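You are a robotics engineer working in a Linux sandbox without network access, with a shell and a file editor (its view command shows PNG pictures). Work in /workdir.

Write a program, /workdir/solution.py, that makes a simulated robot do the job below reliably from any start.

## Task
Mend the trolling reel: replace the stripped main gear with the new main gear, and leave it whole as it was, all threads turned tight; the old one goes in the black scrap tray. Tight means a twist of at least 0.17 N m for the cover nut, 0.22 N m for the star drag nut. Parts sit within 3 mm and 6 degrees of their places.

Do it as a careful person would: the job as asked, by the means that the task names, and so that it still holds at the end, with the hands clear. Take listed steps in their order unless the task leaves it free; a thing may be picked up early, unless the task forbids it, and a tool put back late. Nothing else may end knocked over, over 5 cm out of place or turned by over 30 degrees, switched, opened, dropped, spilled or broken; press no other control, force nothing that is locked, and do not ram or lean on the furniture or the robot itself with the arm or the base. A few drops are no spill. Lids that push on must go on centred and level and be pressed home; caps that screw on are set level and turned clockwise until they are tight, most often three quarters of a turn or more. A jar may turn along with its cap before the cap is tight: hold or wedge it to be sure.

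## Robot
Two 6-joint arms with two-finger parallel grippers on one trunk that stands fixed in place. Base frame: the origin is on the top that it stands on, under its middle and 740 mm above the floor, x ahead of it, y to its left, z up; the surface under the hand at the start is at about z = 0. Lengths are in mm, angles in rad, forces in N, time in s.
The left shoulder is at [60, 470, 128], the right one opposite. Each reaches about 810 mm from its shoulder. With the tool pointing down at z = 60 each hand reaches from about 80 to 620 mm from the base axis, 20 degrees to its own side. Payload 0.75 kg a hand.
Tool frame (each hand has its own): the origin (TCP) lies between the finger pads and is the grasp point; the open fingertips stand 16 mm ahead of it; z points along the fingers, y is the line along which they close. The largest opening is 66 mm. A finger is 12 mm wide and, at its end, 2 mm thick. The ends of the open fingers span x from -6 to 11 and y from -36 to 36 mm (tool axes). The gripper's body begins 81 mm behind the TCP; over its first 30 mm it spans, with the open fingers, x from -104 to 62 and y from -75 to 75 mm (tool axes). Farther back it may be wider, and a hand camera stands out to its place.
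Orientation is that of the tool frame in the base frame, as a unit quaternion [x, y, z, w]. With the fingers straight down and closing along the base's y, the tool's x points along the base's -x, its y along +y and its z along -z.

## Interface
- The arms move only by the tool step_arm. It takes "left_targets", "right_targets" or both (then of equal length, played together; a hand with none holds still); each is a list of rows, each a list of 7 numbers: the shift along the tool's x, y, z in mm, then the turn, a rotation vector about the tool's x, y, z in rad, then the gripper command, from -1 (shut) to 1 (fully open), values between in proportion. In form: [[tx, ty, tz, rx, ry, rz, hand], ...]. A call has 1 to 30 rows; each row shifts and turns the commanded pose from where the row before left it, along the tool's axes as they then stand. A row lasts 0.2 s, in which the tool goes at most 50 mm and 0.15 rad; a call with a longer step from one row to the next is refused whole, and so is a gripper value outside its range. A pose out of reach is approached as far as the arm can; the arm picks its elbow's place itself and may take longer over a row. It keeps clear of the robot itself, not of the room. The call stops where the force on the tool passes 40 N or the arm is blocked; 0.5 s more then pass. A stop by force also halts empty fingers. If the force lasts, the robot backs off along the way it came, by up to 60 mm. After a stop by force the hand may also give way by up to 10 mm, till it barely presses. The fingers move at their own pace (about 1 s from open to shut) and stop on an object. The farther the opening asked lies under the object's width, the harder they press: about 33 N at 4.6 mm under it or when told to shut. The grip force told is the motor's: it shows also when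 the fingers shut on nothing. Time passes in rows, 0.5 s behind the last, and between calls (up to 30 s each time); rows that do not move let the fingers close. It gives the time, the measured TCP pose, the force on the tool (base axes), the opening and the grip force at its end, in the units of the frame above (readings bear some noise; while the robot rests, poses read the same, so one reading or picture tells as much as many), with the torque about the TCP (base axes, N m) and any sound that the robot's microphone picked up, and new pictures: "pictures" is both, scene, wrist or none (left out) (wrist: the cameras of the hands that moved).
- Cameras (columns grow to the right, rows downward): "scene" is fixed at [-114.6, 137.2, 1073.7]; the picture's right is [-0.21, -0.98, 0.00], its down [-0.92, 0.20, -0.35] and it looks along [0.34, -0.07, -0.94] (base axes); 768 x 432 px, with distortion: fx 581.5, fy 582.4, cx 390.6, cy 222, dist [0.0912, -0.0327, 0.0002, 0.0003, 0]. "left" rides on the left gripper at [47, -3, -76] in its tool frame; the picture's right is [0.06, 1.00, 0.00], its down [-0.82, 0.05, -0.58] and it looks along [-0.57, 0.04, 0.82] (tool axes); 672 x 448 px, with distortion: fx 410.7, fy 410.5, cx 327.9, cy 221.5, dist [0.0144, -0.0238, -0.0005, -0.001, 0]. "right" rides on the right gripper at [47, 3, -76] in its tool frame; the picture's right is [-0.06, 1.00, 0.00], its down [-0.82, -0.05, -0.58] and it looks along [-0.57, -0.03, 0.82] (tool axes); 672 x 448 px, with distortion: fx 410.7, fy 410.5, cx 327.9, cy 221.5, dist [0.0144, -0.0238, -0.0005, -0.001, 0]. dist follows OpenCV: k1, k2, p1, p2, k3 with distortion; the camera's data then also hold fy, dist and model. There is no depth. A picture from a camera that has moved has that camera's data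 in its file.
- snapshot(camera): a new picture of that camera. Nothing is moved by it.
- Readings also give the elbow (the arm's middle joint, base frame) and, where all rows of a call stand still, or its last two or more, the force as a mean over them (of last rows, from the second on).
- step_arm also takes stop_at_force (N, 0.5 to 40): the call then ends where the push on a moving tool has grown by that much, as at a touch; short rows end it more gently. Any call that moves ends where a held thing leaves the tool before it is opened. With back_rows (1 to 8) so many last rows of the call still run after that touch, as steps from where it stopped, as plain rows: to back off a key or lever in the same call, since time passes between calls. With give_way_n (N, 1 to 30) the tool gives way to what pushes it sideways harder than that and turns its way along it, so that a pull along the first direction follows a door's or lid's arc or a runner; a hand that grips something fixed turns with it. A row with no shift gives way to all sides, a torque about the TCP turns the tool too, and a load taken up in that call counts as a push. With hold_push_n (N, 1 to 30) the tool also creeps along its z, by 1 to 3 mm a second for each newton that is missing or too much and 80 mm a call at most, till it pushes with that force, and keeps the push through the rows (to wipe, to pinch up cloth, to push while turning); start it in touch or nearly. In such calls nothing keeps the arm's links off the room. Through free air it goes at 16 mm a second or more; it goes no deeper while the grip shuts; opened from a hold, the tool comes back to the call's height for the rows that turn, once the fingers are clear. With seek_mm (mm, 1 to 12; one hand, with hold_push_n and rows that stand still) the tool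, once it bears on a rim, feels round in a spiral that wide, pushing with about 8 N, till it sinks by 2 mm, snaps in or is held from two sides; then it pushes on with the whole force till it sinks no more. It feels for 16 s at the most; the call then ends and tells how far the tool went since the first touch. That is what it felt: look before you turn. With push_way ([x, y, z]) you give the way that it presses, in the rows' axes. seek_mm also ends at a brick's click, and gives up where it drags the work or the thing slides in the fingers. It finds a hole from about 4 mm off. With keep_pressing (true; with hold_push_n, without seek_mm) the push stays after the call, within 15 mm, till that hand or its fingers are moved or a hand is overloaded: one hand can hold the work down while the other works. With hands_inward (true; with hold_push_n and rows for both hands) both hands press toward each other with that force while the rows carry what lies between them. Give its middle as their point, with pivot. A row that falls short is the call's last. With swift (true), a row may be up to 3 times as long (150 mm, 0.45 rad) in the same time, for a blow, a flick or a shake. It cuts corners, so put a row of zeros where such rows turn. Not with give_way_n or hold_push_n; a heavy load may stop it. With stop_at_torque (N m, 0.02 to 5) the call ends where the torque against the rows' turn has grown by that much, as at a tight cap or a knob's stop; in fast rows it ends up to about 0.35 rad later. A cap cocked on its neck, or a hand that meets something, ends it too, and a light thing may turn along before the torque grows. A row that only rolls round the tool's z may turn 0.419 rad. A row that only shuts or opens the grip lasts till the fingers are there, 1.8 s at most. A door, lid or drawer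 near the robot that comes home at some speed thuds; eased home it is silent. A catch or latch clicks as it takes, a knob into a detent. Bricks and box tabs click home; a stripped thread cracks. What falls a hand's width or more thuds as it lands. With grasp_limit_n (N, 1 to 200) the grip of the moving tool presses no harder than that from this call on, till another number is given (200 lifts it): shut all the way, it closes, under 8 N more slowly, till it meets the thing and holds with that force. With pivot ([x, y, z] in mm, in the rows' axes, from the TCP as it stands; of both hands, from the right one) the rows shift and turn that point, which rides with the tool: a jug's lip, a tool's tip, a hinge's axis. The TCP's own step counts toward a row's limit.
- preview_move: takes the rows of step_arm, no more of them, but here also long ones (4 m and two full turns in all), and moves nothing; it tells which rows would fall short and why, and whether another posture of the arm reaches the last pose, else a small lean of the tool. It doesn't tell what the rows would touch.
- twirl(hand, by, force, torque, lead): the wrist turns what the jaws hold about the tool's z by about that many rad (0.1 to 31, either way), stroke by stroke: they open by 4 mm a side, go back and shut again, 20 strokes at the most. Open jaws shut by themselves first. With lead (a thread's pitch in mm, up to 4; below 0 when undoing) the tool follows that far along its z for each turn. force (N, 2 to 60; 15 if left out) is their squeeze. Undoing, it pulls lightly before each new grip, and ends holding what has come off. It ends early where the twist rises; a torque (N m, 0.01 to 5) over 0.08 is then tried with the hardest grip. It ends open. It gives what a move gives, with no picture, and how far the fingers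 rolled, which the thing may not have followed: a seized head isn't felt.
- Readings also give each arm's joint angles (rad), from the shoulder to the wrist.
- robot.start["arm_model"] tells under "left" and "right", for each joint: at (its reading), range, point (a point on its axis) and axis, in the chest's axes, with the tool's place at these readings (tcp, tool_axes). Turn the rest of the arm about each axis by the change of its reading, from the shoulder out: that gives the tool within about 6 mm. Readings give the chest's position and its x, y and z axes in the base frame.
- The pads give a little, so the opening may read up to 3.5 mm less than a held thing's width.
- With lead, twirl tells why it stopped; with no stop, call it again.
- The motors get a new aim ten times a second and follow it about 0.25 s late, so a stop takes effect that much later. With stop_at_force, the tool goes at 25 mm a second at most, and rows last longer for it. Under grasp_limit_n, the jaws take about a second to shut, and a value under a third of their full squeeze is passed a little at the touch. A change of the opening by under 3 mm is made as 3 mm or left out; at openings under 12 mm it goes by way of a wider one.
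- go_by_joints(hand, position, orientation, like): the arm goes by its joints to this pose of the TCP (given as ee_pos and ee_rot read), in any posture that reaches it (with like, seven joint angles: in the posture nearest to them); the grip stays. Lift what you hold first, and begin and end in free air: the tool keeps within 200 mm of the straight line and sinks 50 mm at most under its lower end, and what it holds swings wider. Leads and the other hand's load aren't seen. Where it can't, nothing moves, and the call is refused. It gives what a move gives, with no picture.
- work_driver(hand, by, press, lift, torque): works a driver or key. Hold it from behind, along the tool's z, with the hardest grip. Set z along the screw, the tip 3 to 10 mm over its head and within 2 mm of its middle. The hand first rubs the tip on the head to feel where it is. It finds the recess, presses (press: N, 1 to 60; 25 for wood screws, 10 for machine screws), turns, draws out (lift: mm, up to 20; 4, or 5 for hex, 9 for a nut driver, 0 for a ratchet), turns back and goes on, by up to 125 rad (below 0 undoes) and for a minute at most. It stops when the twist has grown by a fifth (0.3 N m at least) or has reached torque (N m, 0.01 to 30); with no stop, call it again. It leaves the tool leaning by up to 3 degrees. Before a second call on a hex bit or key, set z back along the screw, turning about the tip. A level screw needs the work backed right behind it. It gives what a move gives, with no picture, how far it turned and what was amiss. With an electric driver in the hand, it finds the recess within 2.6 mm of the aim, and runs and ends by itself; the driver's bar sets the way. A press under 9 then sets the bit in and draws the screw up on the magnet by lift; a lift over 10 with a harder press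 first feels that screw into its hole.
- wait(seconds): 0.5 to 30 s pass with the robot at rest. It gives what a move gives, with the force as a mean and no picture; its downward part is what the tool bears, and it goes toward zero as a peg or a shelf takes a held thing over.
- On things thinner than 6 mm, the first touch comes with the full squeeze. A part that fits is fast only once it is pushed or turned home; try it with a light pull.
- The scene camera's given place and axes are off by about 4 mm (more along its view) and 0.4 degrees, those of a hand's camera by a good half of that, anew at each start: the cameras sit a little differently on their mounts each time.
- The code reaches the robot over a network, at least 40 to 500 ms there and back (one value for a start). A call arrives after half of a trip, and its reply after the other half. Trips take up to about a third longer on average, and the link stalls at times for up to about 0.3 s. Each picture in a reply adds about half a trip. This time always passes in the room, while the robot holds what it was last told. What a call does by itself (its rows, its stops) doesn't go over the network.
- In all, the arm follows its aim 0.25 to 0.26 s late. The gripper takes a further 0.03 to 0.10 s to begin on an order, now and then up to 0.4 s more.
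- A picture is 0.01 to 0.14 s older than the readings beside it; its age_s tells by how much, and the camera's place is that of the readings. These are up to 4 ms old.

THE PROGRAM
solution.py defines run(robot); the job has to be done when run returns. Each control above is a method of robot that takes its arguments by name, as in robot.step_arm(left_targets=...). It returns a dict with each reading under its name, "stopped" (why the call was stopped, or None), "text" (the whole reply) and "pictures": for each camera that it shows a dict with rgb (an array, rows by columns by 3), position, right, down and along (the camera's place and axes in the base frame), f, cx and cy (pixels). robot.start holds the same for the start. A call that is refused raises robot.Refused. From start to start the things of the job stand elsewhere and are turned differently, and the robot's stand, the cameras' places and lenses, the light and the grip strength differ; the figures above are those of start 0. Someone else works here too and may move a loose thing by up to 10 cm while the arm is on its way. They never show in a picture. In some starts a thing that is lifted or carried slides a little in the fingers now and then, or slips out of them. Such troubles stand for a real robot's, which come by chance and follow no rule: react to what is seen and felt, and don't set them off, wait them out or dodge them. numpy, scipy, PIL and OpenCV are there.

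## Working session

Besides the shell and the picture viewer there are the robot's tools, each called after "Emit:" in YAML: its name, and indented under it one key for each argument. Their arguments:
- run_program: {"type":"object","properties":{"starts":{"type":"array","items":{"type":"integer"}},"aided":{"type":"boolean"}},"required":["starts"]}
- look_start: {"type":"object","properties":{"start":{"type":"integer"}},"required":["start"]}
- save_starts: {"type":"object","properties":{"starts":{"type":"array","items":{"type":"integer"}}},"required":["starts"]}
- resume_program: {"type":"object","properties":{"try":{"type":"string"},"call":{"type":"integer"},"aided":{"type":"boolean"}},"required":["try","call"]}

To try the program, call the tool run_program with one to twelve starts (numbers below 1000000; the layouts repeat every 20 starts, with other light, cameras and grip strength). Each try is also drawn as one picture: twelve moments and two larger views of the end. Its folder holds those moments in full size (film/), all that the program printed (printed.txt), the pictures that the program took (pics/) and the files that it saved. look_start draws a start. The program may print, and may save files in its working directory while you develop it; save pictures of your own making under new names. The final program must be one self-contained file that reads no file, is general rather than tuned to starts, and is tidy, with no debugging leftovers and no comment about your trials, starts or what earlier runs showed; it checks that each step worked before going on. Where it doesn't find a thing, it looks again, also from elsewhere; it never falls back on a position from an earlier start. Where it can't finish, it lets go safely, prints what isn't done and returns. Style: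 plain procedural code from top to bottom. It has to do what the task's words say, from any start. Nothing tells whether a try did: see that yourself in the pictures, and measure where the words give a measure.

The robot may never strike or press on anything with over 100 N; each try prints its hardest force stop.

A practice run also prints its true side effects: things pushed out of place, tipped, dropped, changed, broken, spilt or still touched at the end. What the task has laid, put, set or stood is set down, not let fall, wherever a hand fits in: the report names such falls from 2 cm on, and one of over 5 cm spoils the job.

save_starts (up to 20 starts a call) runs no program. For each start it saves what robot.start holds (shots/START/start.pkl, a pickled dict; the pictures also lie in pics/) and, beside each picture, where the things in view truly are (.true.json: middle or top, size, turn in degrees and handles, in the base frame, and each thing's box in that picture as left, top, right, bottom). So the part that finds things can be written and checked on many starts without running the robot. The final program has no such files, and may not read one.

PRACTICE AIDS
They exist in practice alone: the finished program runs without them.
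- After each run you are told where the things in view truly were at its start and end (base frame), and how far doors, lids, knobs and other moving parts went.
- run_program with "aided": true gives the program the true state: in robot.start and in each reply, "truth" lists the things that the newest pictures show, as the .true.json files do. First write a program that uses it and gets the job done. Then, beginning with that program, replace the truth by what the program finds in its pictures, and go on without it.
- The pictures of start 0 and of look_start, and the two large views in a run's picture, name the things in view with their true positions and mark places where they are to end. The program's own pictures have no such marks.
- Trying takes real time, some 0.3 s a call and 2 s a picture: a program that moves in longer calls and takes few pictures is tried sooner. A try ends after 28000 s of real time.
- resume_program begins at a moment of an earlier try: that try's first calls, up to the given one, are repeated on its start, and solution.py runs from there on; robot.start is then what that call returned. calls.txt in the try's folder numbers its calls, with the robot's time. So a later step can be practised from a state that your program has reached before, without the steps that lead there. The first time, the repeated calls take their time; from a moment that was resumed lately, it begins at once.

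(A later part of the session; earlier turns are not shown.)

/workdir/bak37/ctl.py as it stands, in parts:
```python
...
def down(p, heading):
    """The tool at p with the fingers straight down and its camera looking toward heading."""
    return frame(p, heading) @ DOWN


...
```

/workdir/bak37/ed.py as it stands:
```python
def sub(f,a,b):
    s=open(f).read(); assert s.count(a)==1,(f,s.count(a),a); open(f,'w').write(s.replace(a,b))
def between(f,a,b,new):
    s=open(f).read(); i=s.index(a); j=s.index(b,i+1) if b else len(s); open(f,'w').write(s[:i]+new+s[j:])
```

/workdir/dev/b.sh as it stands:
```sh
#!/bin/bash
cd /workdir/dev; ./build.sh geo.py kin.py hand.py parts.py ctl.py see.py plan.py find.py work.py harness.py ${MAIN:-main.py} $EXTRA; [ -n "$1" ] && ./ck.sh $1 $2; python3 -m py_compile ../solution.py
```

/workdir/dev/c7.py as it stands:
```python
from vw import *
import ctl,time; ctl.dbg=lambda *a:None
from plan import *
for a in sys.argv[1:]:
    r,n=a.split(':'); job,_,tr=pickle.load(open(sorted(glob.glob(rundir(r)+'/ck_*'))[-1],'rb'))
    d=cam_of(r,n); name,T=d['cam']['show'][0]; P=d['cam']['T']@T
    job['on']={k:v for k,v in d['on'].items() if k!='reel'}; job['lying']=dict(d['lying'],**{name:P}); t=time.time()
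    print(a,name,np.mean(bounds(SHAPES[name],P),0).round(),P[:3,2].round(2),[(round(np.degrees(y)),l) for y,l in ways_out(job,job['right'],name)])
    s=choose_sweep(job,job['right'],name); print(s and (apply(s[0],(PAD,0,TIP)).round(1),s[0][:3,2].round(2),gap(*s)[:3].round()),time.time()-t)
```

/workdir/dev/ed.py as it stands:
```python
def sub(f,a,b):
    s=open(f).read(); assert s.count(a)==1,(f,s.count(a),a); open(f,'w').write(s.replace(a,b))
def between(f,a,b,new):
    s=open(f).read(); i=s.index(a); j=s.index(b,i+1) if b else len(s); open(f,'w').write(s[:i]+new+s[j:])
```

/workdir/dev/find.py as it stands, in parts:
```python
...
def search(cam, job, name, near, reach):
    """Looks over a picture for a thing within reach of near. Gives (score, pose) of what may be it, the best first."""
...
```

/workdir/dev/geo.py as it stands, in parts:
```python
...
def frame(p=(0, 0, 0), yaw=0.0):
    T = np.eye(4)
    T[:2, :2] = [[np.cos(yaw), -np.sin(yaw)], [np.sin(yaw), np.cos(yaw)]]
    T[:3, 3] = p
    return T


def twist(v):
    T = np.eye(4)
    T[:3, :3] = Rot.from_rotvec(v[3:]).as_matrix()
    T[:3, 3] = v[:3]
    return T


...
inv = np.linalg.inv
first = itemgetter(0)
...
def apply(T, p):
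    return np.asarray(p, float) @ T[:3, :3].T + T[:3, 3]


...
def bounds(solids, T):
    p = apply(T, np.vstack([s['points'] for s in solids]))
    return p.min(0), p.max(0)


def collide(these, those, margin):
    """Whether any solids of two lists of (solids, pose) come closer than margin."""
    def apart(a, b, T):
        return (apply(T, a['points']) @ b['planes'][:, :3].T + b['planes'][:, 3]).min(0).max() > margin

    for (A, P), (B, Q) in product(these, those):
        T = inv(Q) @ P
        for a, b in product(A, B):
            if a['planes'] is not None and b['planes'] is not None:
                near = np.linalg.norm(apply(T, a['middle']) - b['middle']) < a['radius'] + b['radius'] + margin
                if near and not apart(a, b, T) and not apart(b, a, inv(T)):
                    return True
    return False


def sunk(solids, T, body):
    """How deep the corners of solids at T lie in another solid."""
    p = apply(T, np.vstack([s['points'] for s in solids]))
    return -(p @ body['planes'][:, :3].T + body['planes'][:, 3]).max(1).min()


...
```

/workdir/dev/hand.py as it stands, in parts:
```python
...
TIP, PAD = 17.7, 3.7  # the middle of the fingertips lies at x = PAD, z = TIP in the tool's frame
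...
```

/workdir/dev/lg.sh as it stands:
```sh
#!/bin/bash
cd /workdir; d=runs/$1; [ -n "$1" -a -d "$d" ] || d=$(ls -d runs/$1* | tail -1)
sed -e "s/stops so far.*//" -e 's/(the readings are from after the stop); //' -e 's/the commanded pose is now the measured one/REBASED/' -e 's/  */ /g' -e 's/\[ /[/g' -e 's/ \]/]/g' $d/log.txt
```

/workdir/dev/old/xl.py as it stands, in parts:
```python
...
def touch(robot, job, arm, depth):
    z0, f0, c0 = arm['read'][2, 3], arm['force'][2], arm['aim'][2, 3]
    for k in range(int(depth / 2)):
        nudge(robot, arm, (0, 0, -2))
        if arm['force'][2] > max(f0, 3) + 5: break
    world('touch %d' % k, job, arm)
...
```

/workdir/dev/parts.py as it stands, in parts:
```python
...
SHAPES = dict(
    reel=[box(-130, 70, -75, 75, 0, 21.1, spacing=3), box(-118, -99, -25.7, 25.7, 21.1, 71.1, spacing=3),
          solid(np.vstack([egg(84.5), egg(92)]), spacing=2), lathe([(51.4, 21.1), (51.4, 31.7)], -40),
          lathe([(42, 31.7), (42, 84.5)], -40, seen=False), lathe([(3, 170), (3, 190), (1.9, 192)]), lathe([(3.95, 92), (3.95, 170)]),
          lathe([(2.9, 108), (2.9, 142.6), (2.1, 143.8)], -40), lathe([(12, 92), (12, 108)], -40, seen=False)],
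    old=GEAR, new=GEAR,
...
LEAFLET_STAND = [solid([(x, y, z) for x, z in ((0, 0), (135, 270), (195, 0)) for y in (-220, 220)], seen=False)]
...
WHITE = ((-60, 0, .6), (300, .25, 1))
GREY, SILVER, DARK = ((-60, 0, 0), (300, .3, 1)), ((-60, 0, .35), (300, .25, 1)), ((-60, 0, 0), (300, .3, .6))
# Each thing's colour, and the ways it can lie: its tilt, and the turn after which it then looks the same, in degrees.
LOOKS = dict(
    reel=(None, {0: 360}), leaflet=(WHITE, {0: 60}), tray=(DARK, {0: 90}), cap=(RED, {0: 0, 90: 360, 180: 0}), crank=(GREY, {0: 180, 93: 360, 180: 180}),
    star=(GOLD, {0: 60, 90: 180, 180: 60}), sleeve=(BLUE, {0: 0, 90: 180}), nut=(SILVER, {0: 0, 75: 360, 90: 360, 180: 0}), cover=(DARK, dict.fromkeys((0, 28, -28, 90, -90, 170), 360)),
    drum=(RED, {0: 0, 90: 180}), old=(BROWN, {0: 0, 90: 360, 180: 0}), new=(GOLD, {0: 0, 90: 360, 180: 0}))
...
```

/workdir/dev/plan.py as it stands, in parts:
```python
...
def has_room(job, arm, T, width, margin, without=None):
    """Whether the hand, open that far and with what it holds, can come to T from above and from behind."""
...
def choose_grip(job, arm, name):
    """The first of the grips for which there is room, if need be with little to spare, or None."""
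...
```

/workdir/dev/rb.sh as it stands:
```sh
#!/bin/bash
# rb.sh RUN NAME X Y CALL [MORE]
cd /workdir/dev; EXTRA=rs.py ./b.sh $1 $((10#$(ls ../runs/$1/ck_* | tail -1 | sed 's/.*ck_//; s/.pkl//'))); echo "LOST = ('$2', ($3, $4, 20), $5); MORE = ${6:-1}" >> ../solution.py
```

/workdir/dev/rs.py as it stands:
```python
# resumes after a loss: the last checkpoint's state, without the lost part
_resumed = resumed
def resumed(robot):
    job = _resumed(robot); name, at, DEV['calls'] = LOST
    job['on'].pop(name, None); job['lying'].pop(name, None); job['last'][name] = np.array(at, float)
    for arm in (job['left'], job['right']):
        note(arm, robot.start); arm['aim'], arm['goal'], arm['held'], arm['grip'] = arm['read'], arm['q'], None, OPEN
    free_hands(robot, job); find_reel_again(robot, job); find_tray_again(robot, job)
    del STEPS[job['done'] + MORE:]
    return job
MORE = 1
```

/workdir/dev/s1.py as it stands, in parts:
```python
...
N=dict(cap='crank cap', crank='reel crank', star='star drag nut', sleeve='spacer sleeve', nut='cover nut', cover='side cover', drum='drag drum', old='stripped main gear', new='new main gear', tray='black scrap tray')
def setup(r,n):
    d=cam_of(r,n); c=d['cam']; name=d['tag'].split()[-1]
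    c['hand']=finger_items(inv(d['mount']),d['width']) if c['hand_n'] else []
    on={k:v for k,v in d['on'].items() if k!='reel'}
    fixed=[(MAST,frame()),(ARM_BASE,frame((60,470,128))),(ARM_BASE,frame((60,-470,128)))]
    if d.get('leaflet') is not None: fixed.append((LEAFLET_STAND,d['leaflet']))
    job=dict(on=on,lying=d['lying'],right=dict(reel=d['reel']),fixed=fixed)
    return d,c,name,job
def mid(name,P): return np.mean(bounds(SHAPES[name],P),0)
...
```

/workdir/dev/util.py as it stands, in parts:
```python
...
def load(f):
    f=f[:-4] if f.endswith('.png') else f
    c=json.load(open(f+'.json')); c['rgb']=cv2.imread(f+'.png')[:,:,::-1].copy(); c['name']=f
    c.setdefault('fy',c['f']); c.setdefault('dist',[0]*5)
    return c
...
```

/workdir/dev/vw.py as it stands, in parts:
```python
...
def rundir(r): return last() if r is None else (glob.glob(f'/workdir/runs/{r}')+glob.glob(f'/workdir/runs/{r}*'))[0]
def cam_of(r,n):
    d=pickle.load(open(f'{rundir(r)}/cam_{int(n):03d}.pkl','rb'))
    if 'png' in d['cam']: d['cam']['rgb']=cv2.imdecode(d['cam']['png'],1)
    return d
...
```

```bash
cd /workdir/dev; export OMP_NUM_THREADS=1; cat >> rs.py <<'E'
def new_arm(robot, side): return dict(shoulder=np.zeros(3))
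E
python3 - <<'E'
from vw import *
import ctl,time; ctl.dbg=lambda *a:None
from plan import *
r,n='036_start131',536
job,_,tr=pickle.load(open(sorted(glob.glob(rundir(r)+'/ck_*'))[-1],'rb'))
d=cam_of(r,n); name,T=d['cam']['show'][0]; P=d['cam']['T']@T
job['on']={k:v for k,v in d['on'].items() if k!='reel'}; job['lying']=dict(d['lying'],**{name:P}); arm=job['right']
print(bounds(SHAPES[name],inv(arm['reel'])@P), bounds(SHAPES[name],inv(job['lying']['tray'])@P), list(job['on']), d['truths']['black scrap tray'], job['lying']['tray'][:3,3])
yaw,length=0,60
low, high = bounds(SHAPES[name], frame(yaw=-yaw) @ P)
for z in (5,10,15,20):
  for dy in (0,4,8):
    behind = frame(yaw=yaw) @ frame((low[0] -5, (low[1] + high[1]) / 2+dy, low[2] + z)); ok=[]
    for lean, cant, side in product((0, 0.2,0.4,0.6, -0.2,-0.4,-0.6, 0.8), (0, 0.4), (1, -1)):
        G = twist([0, 0, 0, 0, cant, 0]) @ down((0, 0, 0), side * np.pi / 2) @ twist([0, 0, 0, 0, -lean, 0]) @ frame((-PAD, 0, -TIP))
        poses = [behind @ frame((x, 0, 0)) @ G for x in np.linspace(0, length + 5, 4)]
        if all(has_room(job, arm, T, 0, 0, name) for T in poses): ok.append((lean,cant,side))
    print(z,dy,ok)
E
python3 vw.py 036_start131:533 036_start131:536 -c 2 -s 1; ./rb.sh 037_start137 nut 230 -280 540
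```

```text
(array([72.65, 27.33, -5.21]), array([103.57,  55.23,  19.98])) (array([ 1.6 , 79.92, -1.45]), array([ 30.12, 111.13,  23.74])) ['cover', 'drum', 'old'] {'name': 'black scrap tray', 'centre': [191.0, -187.0, 15.0], 'size': [140.0, 140.0, 30.0], 'yaw': -97.0, 'tilt': 0, 'foot_top_z': [0.0, 30.0]} [ 199.07 -188.17   -3.28]
5 0 []
5 4 []
5 8 []
10 0 []
10 4 [(-0.2, 0, -1), (-0.2, 0.4, -1)]
10 8 []
15 0 [(-0.2, 0, -1), (-0.2, 0.4, -1)]
15 4 [(-0.2, 0, -1), (-0.2, 0.4, -1)]
15 8 [(-0.4, 0, -1)]
20 0 [(-0.2, 0, -1), (-0.2, 0.4, -1), (-0.4, 0, -1)]
20 4 [(0.4, 0, 1), (-0.2, 0, -1), (-0.2, 0.4, -1), (-0.4, 0, -1)]
20 8 [(0.4, 0, 1), (0.4, 0.4, 1), (0.6, 0, 1), (-0.4, 0, -1), (-0.6, 0, -1)]
```

View /workdir/v/a.png

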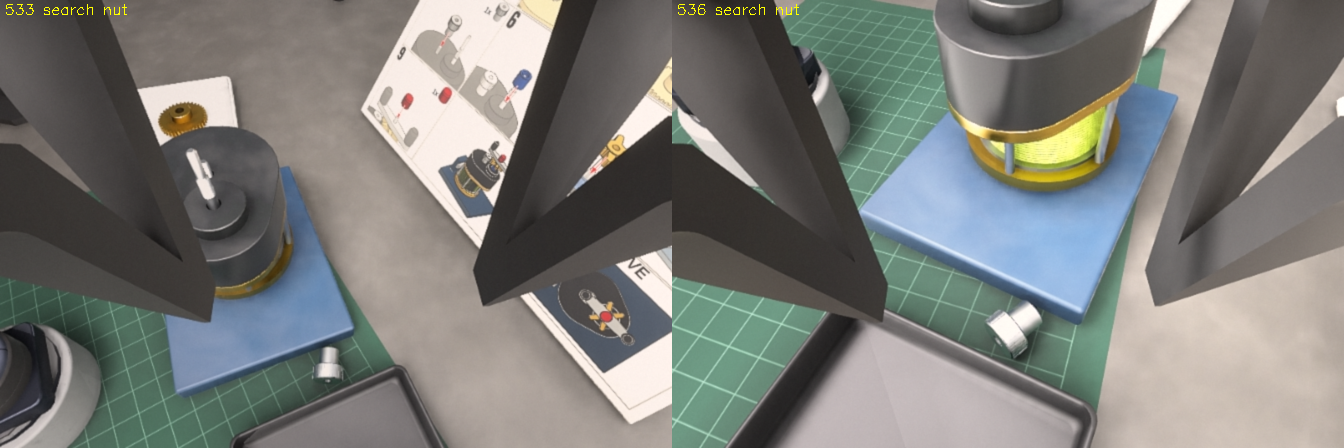

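Emit:
resume_program:
  try: "037_start137"
  call: 540
  aided: true

```text
start 137: the program ran to its end; ended at 4506 s after 1186 calls; force stops 0; side effects: none; picture: runs/039_start137/film.png
truly, at the start (base frame, mm): trolling reel middle [233.0, 27.0, 96.0], turned -91.0 degrees; new main gear middle [257.0, 236.0, 13.0], turned -74.0 degrees; side cover middle [233.0, 25.0, 117.0], turned -91.0 degrees; spacer sleeve middle [232.0, -3.0, 150.0], turned -91.0 degrees; reel crank middle [232.0, -3.0, 187.0], turned -91.0 degrees; cover nut middle [233.0, 37.0, 142.0], turned -91.0 degrees; star drag nut middle [232.0, -3.0, 164.0], turned -91.0 degrees; crank cap middle [232.0, -3.0, 189.0], turned -91.0 degrees; black scrap tray top [260.0, -224.0, 4.0], turned -89.0 degrees; black scrap tray middle [260.0, -224.0, 15.0], turned -89.0 degrees; gear change leaflet middle [550.0, -71.0, 133.0], turned -88.0 degrees; white spares tray middle [257.0, 236.0, 8.0], turned -74.0 degrees
truly, at the end (base frame, mm): trolling reel middle [233.0, 27.0, 96.0], turned -91.0 degrees; new main gear middle [257.0, 236.0, 13.0], turned -74.0 degrees; side cover middle [233.0, 25.0, 117.0], turned -91.0 degrees; spacer sleeve middle [294.0, -549.0, 8.0], turned 163.0 degrees; reel crank middle [293.0, -624.0, 18.0], turned 147.0 degrees; cover nut middle [256.0, -263.0, 15.0], turned -65.0 degrees; star drag nut middle [276.0, -476.0, 6.0], turned 178.0 degrees; black scrap tray top [281.0, -217.0, 4.0], turned -87.0 degrees; white spares tray middle [257.0, 236.0, 8.0], turned -74.0 degrees; black scrap tray middle [281.0, -217.0, 15.0], turned -87.0 degrees; decoy motor middle [580.0, 390.0, 27.0], turned 102.0 degrees
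Mishap: the hand has no room to take the cover nut.
Mishap: the cover nut is nowhere to be seen.
Mishap: the cover nut is nowhere to be seen.
Mishap: the cover nut is nowhere to be seen.
Mishap: the cover nut is nowhere to be seen.
Mishap: the cover nut is nowhere to be seen.
Mishap: the cover nut is nowhere to be seen.
Not done: take off the cover nut.
```

```bash
cd /workdir/dev; ./lg.sh 039_start137 | grep -v -E 'surprise|\] see ' | awk -F'[][]' '$2<760' | grep -v -E 'search nut 0\.(0|1[0-4])' | cut -c1-210 | head -70
```

```text
[556] tray 0.86 [2.71 -9.05 -1.26 0. 0. 2.65] [258.69 -233.98 -2.96] ([263.0, -234.0, 15.0], -86.0, 0)
[559] search nut 0.16 [218. -270. 13.] 91; 0.16 [229. -304. 9.] 76; 0.14 [221. -290. 26.] 177; cpu 6
[561] search nut 0.19 [242. -283. 12.] 91; 0.19 [204. -297. 13.] 90; 0.18 [238. -284. 11.] 73; cpu 8
[563] search nut 0.21 [238. -284. 13.] 76; 0.16 [234. -304. 13.] 92; 0.13 [209. -299. 9.] 76; cpu 11
[565] search nut 0.18 [238. -284. 12.] 75; 0.12 [219. -271. 12.] 90; 0.11 [231. -305. 11.] 86; cpu 14
[568] search nut 0.30 [234. -279. 9.] 77; 0.15 [194. -292. 9.] 72; 0.15 [213. -290. 13.] 91; cpu 18
[570] search nut 0.24 [238. -282. 14.] 92; 0.14 [225. -288. 1.] 0; 0.12 [218. -298. 8.] 75; cpu 23
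[573] search nut 0.35 [233. -284. 8.] 72; 0.19 [234. -284. 9.] 74; 0.15 [204. -293. 10.] 75; cpu 27
[582] search nut 0.25 [249. -324. 26.] 179; 0.24 [256. -336. 12.] 89; 0.22 [221. -12. 179.] 74; cpu 39
[584] search nut 0.27 [242. -283. 14.] 91; 0.19 [237. -283. 11.] 74; 0.17 [204. -295. 13.] 89; cpu 42
[586] search nut 0.17 [238. -283. 12.] 75; 0.13 [232. -301. 9.] 78; 0.13 [244. -281. 12.] 97; cpu 45
[588] search nut 0.17 [238. -283. 12.] 75; 0.12 [233. -303. 9.] 71; 0.10 [222. -270. 12.] 89; cpu 47
[612] search nut 0.19 [229. -303. 8.] 75; 0.13 [218. -271. 13.] 91; 0.11 [237. -285. 9.] 76; cpu 78
[616] slack [-38.05 -8.49]
[623] errors [0.85 -0.01 -0.62 -3.19 -1.37 0.68] [-0.09 0.2 0.19] [242.51 2.61 1.73]
[625] search nut 0.17 [260. -17. 139.] 75; 0.16 [187. 61. 139.] 74; 0.14 [197. 176. 12.] 90; cpu 82
[643] search nut 0.24 [241. -591. 60.] 174; 0.23 [243. -590. 34.] 5; 0.12 [321. -645. 10.] 2; cpu 98
[645] search nut 0.17 [243. -600. 56.] 175; 0.09 [262. -630. 18.] 78; 0.08 [265. -613. 17.] 75; cpu 99
[647] search nut 0.17 [249. -589. 33.] 6; 0.16 [247. -591. 58.] 173; 0.13 [238. -591. 50.] 90; cpu 101
[654] search nut 0.15 [275. 623. 7.] 72; 0.12 [387. 634. 8.] 76; 0.12 [222. 623. 8.] 73; cpu 108
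[660] search nut 0.20 [295. 650. 14.] 97; 0.18 [270. 650. 13.] 98; 0.17 [323. 650. 14.] 97; cpu 114
[666] search nut 0.19 [349. 651. 13.] 95; 0.18 [382. 652. 14.] 95; 0.18 [419. 652. 13.] 96; cpu 122
[673] search nut 0.15 [225. 623. 8.] 74; 0.13 [235. 651. 8.] 76; 0.12 [203. 624. 8.] 74; cpu 127
[675] search nut 0.17 [184. 652. 10.] 84; 0.16 [191. 653. 12.] 88; 0.16 [272. 653. 12.] 88; cpu 128
[677] search nut 0.20 [260. 649. 15.] 98; 0.19 [221. 649. 15.] 98; 0.15 [238. 624. 11.] 83; cpu 131
[681] search nut 0.30 [235. -280. 9.] 78; 0.15 [213. -289. 14.] 92; 0.14 [233. -304. 9.] 73; cpu 135
[687] search nut 0.18 [244. -273. 13.] 91; 0.16 [244. -277. 12.] 89; 0.16 [237. -266. 7.] 71; cpu 144
[695] search nut 0.21 [239. -283. 14.] 92; 0.14 [226. -288. 1.] 1; 0.10 [241. -475. 12.] 90; cpu 158
[698] search nut 0.24 [264. 241. 0.] 1; 0.07 [262. 243. 8.] 78; 0.07 [262. 244. 12.] 88; cpu 162
[708] search nut 0.16 [294. -627. 17.] 74; 0.12 [321. -682. 11.] 90; 0.10 [260. -461. 12.] 0; cpu 173
[712] search nut 0.15 [269. -601. 17.] 71; 0.15 [315. -632. 17.] 71; 0.11 [315. -632. 18.] 77; cpu 179
[714] search nut 0.16 [347. -670. 4.] 74; 0.13 [311. -631. 24.] 89; 0.11 [304. -644. 23.] 89; cpu 181
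[718] LOCATED nut [241.92 -282.87 13.54] [-0.96 -0.28 -0.02] truth ([230.0, -287.0, 15.0], -69.0, 74)
[719] GRIP right nut False lean 7.0 22.8
[724] part nut 0.72 [-4.83 -1.34 -1.29 -5.22 18.18 5.44] [237.08 -284.2 12.25]
[724] TROUBLE the hand has no room to take the cover nut [231.78 -250.69 68.21]
[740] tray 0.86 [-0.06 0.2 0.01 0. 0. 0.01] [258.63 -233.78 -2.95] ([263.0, -234.0, 15.0], -86.0, 0)
[740] SWEEP nut [225. -290.68 18.16] [217.7 -294.06 10.02] [0.02 -0.53 -0.85] [24.75 24.75 0.]
[744] settle 0 [0.6 -0.15 -0.07 0.15 -0.25 -0.06]
[745] lower pad [216.5 -295. 33.2] z [1.1 -30.4] lag [0.5 0. -1.2 -0.2 0. -0.2] w 0.0 F [0.2 2.2 3.9] [-0.16 0.03 -0.06] roll 1.9
[746] lower pad [216. -295.5 30.] z [0.8 -30.9] lag [2.3 3.5 0.8 0.8 -0.6 -0.2] w 0.0 F [-1.4 -3.6 1.6] [-0.11 0.04 0.02] roll 1.9
[747] lower pad [216.3 -295. 27.4] z [0.8 -30.8] lag [2. 3. 0.9 0.8 -0.6 -0.2] w 0.0 F [-0.7 -2.2 1.8] [-0.13 0.08 -0.07] roll 1.9
[748] lower pad [216.6 -295.6 26.8] z [1. -30.8] lag [0.2 0.5 -2.2 0.3 -0. 0.1] w 0.0 F [-0.2 1.2 13.1] [0.05 -0.02 -0.03] roll 1.91
[749] swept pad [239.6 -273.4 26.6] z [0.9 -31.2] lag [4.2 4.7 -0.3 0.9 -0.3 0.2] w 0.0 F [-5.6 -6.5 10.] [0.11 -0.03 -0.05] roll 1.87
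[755] search nut 0.31 [263. -256. 9.] 78; 0.24 [261. -253. 9.] 77; 0.20 [264. -259. 10.] 79; cpu 194
[757] search nut 0.17 [264. -259. 11.] 74; 0.16 [269. -258. 13.] 93; 0.10 [230. -270. 12.] 87; cpu 196
[759] search nut 0.19 [264. -257. 11.] 74; 0.17 [264. -257. 12.] 76; 0.09 [262. -279. 13.] 93; cpu 197
```

```bash
cd /workdir/dev; export OMP_NUM_THREADS=1; python3 - <<'E'
from ed import *
between('geo.py', 'def collide(', 'def sunk(', '''def touch(a, b, T, margin):
    """Whether the solid a, at T in the frame of b, comes closer to b than margin. The cheap tests come first."""
    if np.linalg.norm(apply(T, a['middle']) - b['middle']) > a['radius'] + b['radius'] + margin:
        return False
    for c, d, P in ((a, b, T), (b, a, inv(T))):
        if (apply(P, c['points']) @ d['planes'][:, :3].T + d['planes'][:, 3]).min(0).max() > margin:
            return False
    differences = (apply(T, a['points'])[:, None] - b['points']).reshape(-1, 3)
    return ConvexHull(differences, qhull_options='QJ').equations[:, 3].max() <= margin


def collide(these, those, margin):
    """Whether any solids of two lists of (solids, pose) come closer than margin."""
    for (A, P), (B, Q) in product(these, those):
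        T = inv(Q) @ P
        if any(touch(a, b, T, margin) for a, b in product(A, B) if a['planes'] is not None and b['planes'] is not None):
            return True
    return False


''')
sub('c7.py', "    s=choose_sweep", "    g=choose_grip(job,job['right'],name); print('grip',g and (g['width'],g['opening'],(g['P']@g['G'])[:3,2].round(2),(g['P']@g['G'])[:3,1].round(2)),time.time()-t)\n    s=choose_sweep")
E
python3 c7.py 037_start137:540 039_start137:724 036_start131:536 032_start7:978 2>&1 | cut -c1-200; cat c6.py
```

```text
037_start137:540 nut [ 225. -291.   17.] [-0.89 -0.33  0.31] [(22, 30), (45, 30), (68, 30), (90, 30)]
grip (24.5, 33.5, array([-0.23, -0.27, -0.93]), array([ 0.89,  0.33, -0.31])) 1.191739797592163
(array([ 207. , -296.2,    9.2]), array([-0.18, -0.5 , -0.85]), array([32., 13.,  0.])) 1.6951518058776855
Traceback (most recent call last):
  File "/workdir/dev/c7.py", line 5, in <module>
    r,n=a.split(':'); job,_,tr=pickle.load(open(sorted(glob.glob(rundir(r)+'/ck_*'))[-1],'rb'))
                                                ~~~~~~~~~~~~~~~~~~~~~~~~~~~~~~~~~~~~^^^^
IndexError: list index out of range
from c4 import *
from find import resting
from collections import Counter
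rng=np.random.default_rng(int(sys.argv[1])); order='cap crank star sleeve nut cover drum old'.split()
tally=Counter(); t00=time.time(); JOBS={}
import copy
while time.time()-t00<500:
    n=rng.integers(20); job=copy.deepcopy(JOBS.setdefault(n,JOBS.get(n) or mkjob(n))); r,l=job['right'],job['left']
    name=rng.choice(['crank','crank','crank','nut','nut','sleeve','cap','drum','star','old'])
    for m in order[:order.index(name)]: job['on'].pop(m); job['lying'][m]=frame(PARTS[m]['spot'])
    job['on'].pop(name)
    tilt=rng.choice(list(LOOKS[name][1]))
    while True:
        c=r['reel'][:3,3]+rng.uniform(0,0.55)*(PARTS[name]['spot']-r['reel'][:3,3])
        p=c+(*rng.normal(size=2)*50,0)
        R=resting(name,SHAPES[name],tilt,rng.uniform(0,TURN)); P=None
        for z in (0,4.2,21.3):
            Q=frame(p+(0,0,z))@R
            if not collide([(SHAPES[name],Q)],things(job,r)+job['fixed'],0.05):
                dot=[(([lathe([(1,-1),(1,1)])]),frame(p+(0,0,z)))]
                if z==0 or collide(dot,things(job,r),0): P=Q
                break
        if P is not None: break
    job['lying'][name]=P
    at(r,down((300,-470,300),0)); at(l,down((300,470,300),0))
    def can(job): return choose_grip(job,r,name) or choose_grip(job,l,name)
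    res='ok'
    if not can(job):
        Tr=min((job['lying']['tray']@frame(yaw=k*TURN/4) for k in range(4)),key=lambda T:(inv(T)@P)[0,3])
        bare=dict(job,on={})
        res='tray' if can(dict(job,lying={**job['lying'],'tray':Tr@frame((25,0,0))})) else 'bare' if can(bare) else 'none'
        print(name,tilt,'z',z,'reel',(inv(r['reel'])@P)[:2,3].round(),'tray',(inv(job['lying']['tray'])@P)[:2,3].round(),'base',P[:2,3].round(),res,flush=True)
    tally[res]+=1
print(tally)
```

```bash
cd /workdir/dev; export OMP_NUM_THREADS=1; python3 s1.py 039_start137:757 039_start137:759 039_start137:563 039_start137:586 039_start137:573 039_start137:582 2>&1 | cut -c1-220; python3 vw.py 039_start137:755 039_start137:757 039_start137:759 039_start137:563 039_start137:586 039_start137:582 -c 3 -s 0.8
```

```text
039_start137:757 nut [256.0, -263.0, 15.0] -65.0 74 near [ 251. -263.   13.] 50 0.17 [ 252. -266.   17.] 74; 0.16 [ 256. -264.   12.] 93; 0.10 [ 242. -263.   13.] 87;
   truth: rough 0.56 fit 0.70 scan 0.48 with tint 0.24 [ 252. -266.   17.] collide False False
039_start137:759 nut [256.0, -263.0, 15.0] -65.0 74 near [ 251. -263.   13.] 50 0.19 [ 252. -265.   16.] 74; 0.17 [ 252. -265.   16.] 76; 0.09 [ 257. -267.   12.] 93;
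   truth: rough 0.56 fit 0.65 scan 0.49 with tint 0.31 [ 252. -265.   17.] collide False False
039_start137:563 nut [230.0, -287.0, 15.0] -69.0 74 near [ 227. -282.   13.] 50 0.21 [ 225. -291.   18.] 76; 0.16 [ 230. -291.   12.] 92; 0.13 [ 222. -293.   13.] 76;
   truth: rough 0.54 fit 0.64 scan 0.48 with tint 0.26 [ 225. -290.   18.] collide False False
039_start137:586 nut [230.0, -287.0, 15.0] -69.0 74 near [ 249. -324.   13.] 50 0.17 [ 226. -289.   17.] 75; 0.13 [ 229. -289.   13.] 78; 0.13 [ 232. -287.    9.] 97;
   truth: rough 0.47 fit 0.64 scan 0.42 with tint 0.26 [ 226. -289.   17.] collide False False
039_start137:573 nut [230.0, -287.0, 15.0] -69.0 74 near [ 230. -280.    0.] 260 0.35 [ 221. -291.   14.] 72; 0.19 [ 223. -294.   14.] 74; 0.15 [ 216. -291.   15.] 75;
   truth: rough 0.56 fit 0.74 scan 0.47 with tint 0.47 [ 221. -290.   15.] collide False False
039_start137:582 nut [230.0, -287.0, 15.0] -69.0 74 near [250.   0.   0.] 700 0.25 [ 249. -324.   13.] 179; 0.24 [ 250. -323.   12.] 89; 0.22 [230.  -1. 184.] 74;
   truth: rough 0.51 fit 0.48 scan 0.30 with tint 0.17 [ 240. -294.   15.] collide True False
```

View /workdir/v/a.png

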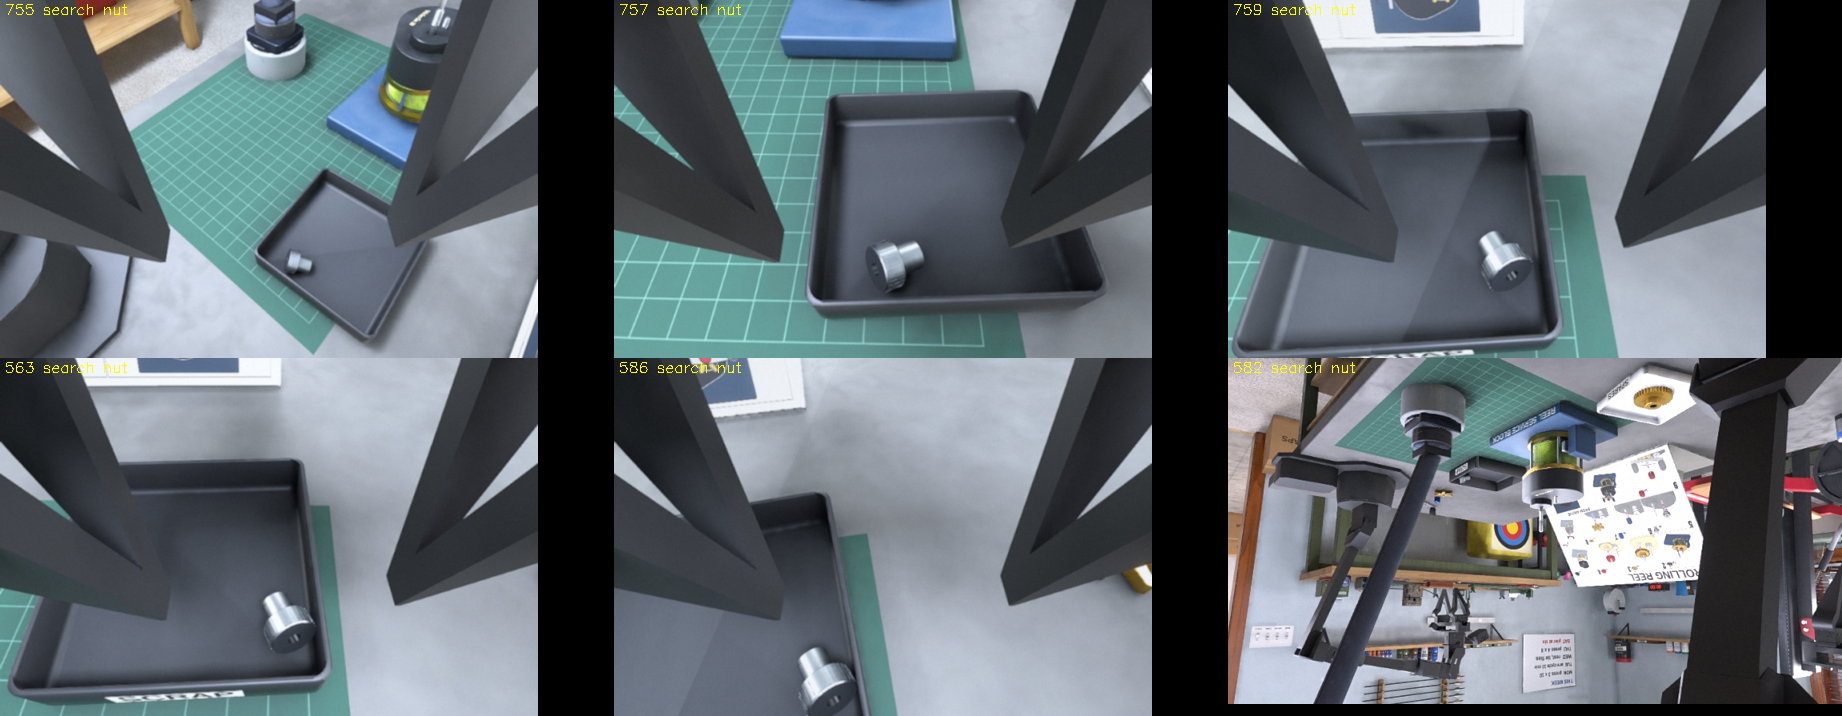

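```bash
cd /workdir/dev; export OMP_NUM_THREADS=1; cat > s7.py <<'E'
# nut tint benchmark
from s1 import *
import see,re,multiprocessing as mp
see.dbg=lambda *a:None; see.tr=lambda *a:None; see.NAMES=N
TINTS=[((-60,0,.35),(300,.25,1)),((-60,0,.25),(300,.3,1)),((-60,0,.18),(300,.33,1))]
def one(a):
    r,n=a; d,c,name,job=setup(r,n)
    if d['reach']!=50 or 'truths' not in d: return None
    t=d['truths'].get(N[name])
    if not t: return None
    if d.get('leaflet') is None and 'gear change leaflet' in d['truths']:
        l=d['truths']['gear change leaflet']; job['fixed'].append((LEAFLET_STAND,frame((*l['centre'][:2],0),np.radians(l['yaw'])+np.pi/2)@frame((-96.5,0,0))))
    out=[]
    for tint in TINTS:
        LOOKS['nut']=(tint,LOOKS['nut'][1]); f=search(c,job,name,d['near'],d['reach'])
        out.append([(s,mid(name,P),np.degrees(np.arccos(min(1,P[2,2])))) for s,P in f[:4]])
    return r,n,np.linalg.norm((d['near']-t['centre'])[:2])<50,t,out
if __name__=='__main__':
    L=[]
    for f in sorted(glob.glob('/workdir/runs/03[2-9]*/log.txt')):
        r=f.split('/')[-2]; l=[(r,n) for n in re.findall(r'\[(\d+)\] search nut',open(f).read()) if pickle.load(open(f'/workdir/runs/{r}/cam_{int(n):03d}.pkl','rb')).get('reach')==50]
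        L+=l[:36]
    print(len(L),flush=True)
    out=[o for o in mp.Pool(2).map(one,L,4) if o]; pickle.dump(out,open('/tmp/s7.pkl','wb'))
    for k in range(len(TINTS)):
        T,F=[],[]
        for r,n,there,t,o in out:
            if not o[k]: continue
            ok=lambda e:np.linalg.norm(e[1]-t['centre'])<16 and abs(e[2]-t['tilt'])<25
            if there: T.append(max([e[0] for e in o[k] if ok(e)],default=0))
            F.append(max([e[0] for e in o[k] if not ok(e) and np.linalg.norm(e[1]-t['centre'])>22],default=0))
        print(k,'true',np.round(np.percentile(T,[10,25,50,75,90]),2),len(T),'false top',np.round(sorted(F)[-12:],2),len(F))
E
timeout 570 python3 s7.py
```

```text
166
0 true [0.   0.16 0.36 0.43 0.47] 42 false top [0.2  0.2  0.21 0.21 0.22 0.22 0.23 0.24 0.27 0.28 0.3  0.31] 164
1 true [0.   0.25 0.38 0.43 0.48] 42 false top [0.23 0.24 0.25 0.25 0.26 0.26 0.27 0.29 0.29 0.3  0.31 0.31] 164
2 true [0.   0.31 0.4  0.45 0.5 ] 42 false top [0.24 0.24 0.25 0.25 0.25 0.27 0.27 0.29 0.29 0.3  0.31 0.31] 164
```

```bash
cd /workdir/dev; export OMP_NUM_THREADS=1; python3 - <<'E'
from ed import *
import re
s=open('parts.py').read()
if '((-60, 0, .35), (300, .25, 1))' in s: sub('parts.py','((-60, 0, .35), (300, .25, 1))','((-60, 0, .18), (300, .33, 1))')
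import pickle,numpy as np
for r,n,there,t,o in pickle.load(open('/tmp/s7.pkl','rb')):
    if not o[2]: continue
    ok=lambda e:np.linalg.norm(e[1]-t['centre'])<16 and abs(e[2]-t['tilt'])<25
    if there and max([e[0] for e in o[2] if ok(e)],default=0)<0.3 or not ok(o[2][0]) and o[2][0][0]>0.27: print(r,n,there,t['centre'],t['tilt'],[(round(float(s),2),p.round().tolist(),round(a)) for s,p,a in o[2][:2]])
E
grep -n SILVER parts.py | cut -c1-150; python3 c7.py 036_start131:536 2>&1 | cut -c1-200; (timeout 540 python3 c4.py > /tmp/c4b.txt 2>&1; diff <(sed 's/ [0-9]*s$//' /tmp/c4.txt) <(sed 's/ [0-9]*s$//' /tmp/c4b.txt) | grep '^>' | cut -c1-110; timeout 400 python3 c5.py 7 150 | tail -8 | cut -c1-330)
```

```text
032_start7 978 True [206.0, -120.0, 11.0] 74 [(0.22, [173.0, -111.0, 14.0], 77), (0.21, [168.0, -137.0, 12.0], 77)]
034_start117 644 True [256.0, -105.0, 12.0] 90 [(0.21, [222.0, -91.0, 14.0], 74), (0.21, [226.0, -88.0, 14.0], 75)]
034_start117 648 True [256.0, -105.0, 12.0] 90 [(0.18, [225.0, -87.0, 12.0], 94), (0.16, [224.0, -133.0, 17.0], 96)]
034_start118 595 False [361.0, -5.0, 11.0] 74 [(0.29, [174.0, -190.0, 14.0], 98), (0.29, [151.0, -193.0, 14.0], 75)]
034_start118 624 False [361.0, -5.0, 11.0] 74 [(0.31, [541.0, 343.0, 24.0], 8), (0.09, [548.0, 343.0, 13.0], 172)]
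034_start118 628 False [361.0, -5.0, 11.0] 74 [(0.3, [541.0, 340.0, 24.0], 7), (0.09, [547.0, 340.0, 14.0], 90)]
034_start118 633 True [361.0, -5.0, 11.0] 74 [(0.0, [363.0, 4.0, 12.0], 74), (0.0, [372.0, 3.0, 13.0], 75)]
034_start118 708 False [361.0, -5.0, 11.0] 74 [(0.27, [92.0, -81.0, 13.0], 93), (0.18, [89.0, -83.0, 13.0], 78)]
036_start130 1166 True [324.0, -555.0, 13.0] 180 [(0.43, [339.0, -548.0, 14.0], 178), (0.29, [337.0, -550.0, 11.0], 3)]
036_start130 1168 True [324.0, -555.0, 13.0] 180 [(0.4, [339.0, -548.0, 14.0], 178), (0.27, [337.0, -546.0, 10.0], 1)]
036_start130 1170 True [324.0, -555.0, 13.0] 180 [(0.43, [339.0, -549.0, 15.0], 178), (0.28, [336.0, -548.0, 10.0], 1)]
036_start130 1199 False [324.0, -555.0, 13.0] 180 [(0.31, [517.0, 333.0, 24.0], 11), (0.11, [518.0, 327.0, 15.0], 86)]
037_start137 426 True [230.0, -287.0, 15.0] 74 [(0.3, [226.0, -289.0, 18.0], 75), (0.19, [229.0, -288.0, 13.0], 85)]
039_start137 586 True [230.0, -287.0, 15.0] 74 [(0.27, [226.0, -289.0, 17.0], 76), (0.19, [229.0, -288.0, 12.0], 85)]
105:GREY, SILVER, DARK = ((-60, 0, 0), (300, .3, 1)), ((-60, 0, .18), (300, .33, 1)), ((-60, 0, 0), (300, .3, .6))
109:    star=(GOLD, {0: 60, 90: 180, 180: 60}), sleeve=(BLUE, {0: 0, 90: 180}), nut=(SILVER, {0: 0, 75: 360, 90: 360, 180: 0}), cover=(DARK, dict.from
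036_start131:536 nut [225. -95.   8.] [-0.53 -0.84 -0.14] [(0, 60), (180, 105)]
grip (13.8, 22.8, array([-0.45,  0.23, -0.86]), array([-0.77,  0.4 ,  0.5 ])) 1.5971348285675049
None 2.3864376544952393
> 0 (True, 0.0) ('hand', [130.0, 14.0], -1.2) ('new', True, 0.3) ('cover', True, 0.1)
> 2 (True, 0.0) ('hand', [130.0, 43.0], -1.1) ('cover', True, 0.1)
> 3 (True, 0.0) ('hand', [130.0, -41.0], -1.3) ('cover', True, 0.1)
> 4 (True, 0.0) ('hand', [130.0, -25.0], -1.1) ('cover', True, 0.1)
> 5 (True, 0.0) ('hand', [130.0, 65.0], -1.1) ('cover', True, 0.1)
> 6 (True, 0.0) ('hand', [130.0, -22.0], -1.5) ('new', True, 0.3) ('cover', True, 0.1)
> 7 (True, 0.0) ('hand', [130.0, -7.0], -1.3) ('cover', True, 0.1)
> 8 (True, 0.0) ('hand', [130.0, 63.0], -1.1) ('cover', True, 0.1)
> 9 (True, 0.0) ('hand', [130.0, -36.0], -1.1) ('cover', True, 0.1)
> 11 (True, 0.0) ('hand', [130.0, -29.0], -1.1) ('cover', True, 0.1)
> 13 (True, 0.0) ('hand', [130.0, -6.0], -1.1) ('cover', True, 0.1)
> 14 (True, 0.0) ('hand', [130.0, 53.0], -1.0) ('cover', True, 0.1)
> 15 (True, 0.0) ('hand', [130.0, -12.0], -1.0) ('cover', True, 0.1)
> 16 (True, 0.0) ('hand', [130.0, 9.0], -1.0) ('cover', True, 0.1)
> 17 (True, 0.0) ('hand', [130.0, -27.0], -1.0) ('cover', True, 0.1)
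> 19 (True, 0.0) ('hand', [130.0, 13.0], -1.1) ('cover', True, 0.1)
10 nut 180 park [492. -37.  25.] [ 370. -546.   25.] ok r-32 >90 r-34 >0 r0 0s
13 cap 90 way [412.  77.  10.] [ 227. -437.   10.] ok r-9 >90 r-34 >0 r0 1s
8 nut 75 way [127.  99.   8.] [ 267. -232.    8.] ok r-15 >0 r0 1s
0 drum 0 reel [ 64. -64.  21.] [ 219. -128.   21.] ok r0 0s
13 star 90 reel [-18. -77.  46.] [80. -5. 46.] nogrip 2s
14 star 180 way [233.  -0.  16.] [ 259. -314.   16.] nogrip 2s
15 cover -90 reel [ -59. -177.   36.] [ 65. 108.  36.] nogrip 3s
[('park', 'ok', 0, 12), ('park', 'ok', 1, 14), ('park', 'ok', 2, 26), ('reel', 'nogrip', 0, 2), ('reel', 'ok', 0, 11), ('reel', 'ok', 1, 19), ('reel', 'ok', 2, 18), ('way', 'nogrip', 0, 1), ('way', 'ok', 0, 8), ('way', 'ok', 1, 14), ('way', 'ok', 2, 23), ('way', 'ok', 3, 2)]
```

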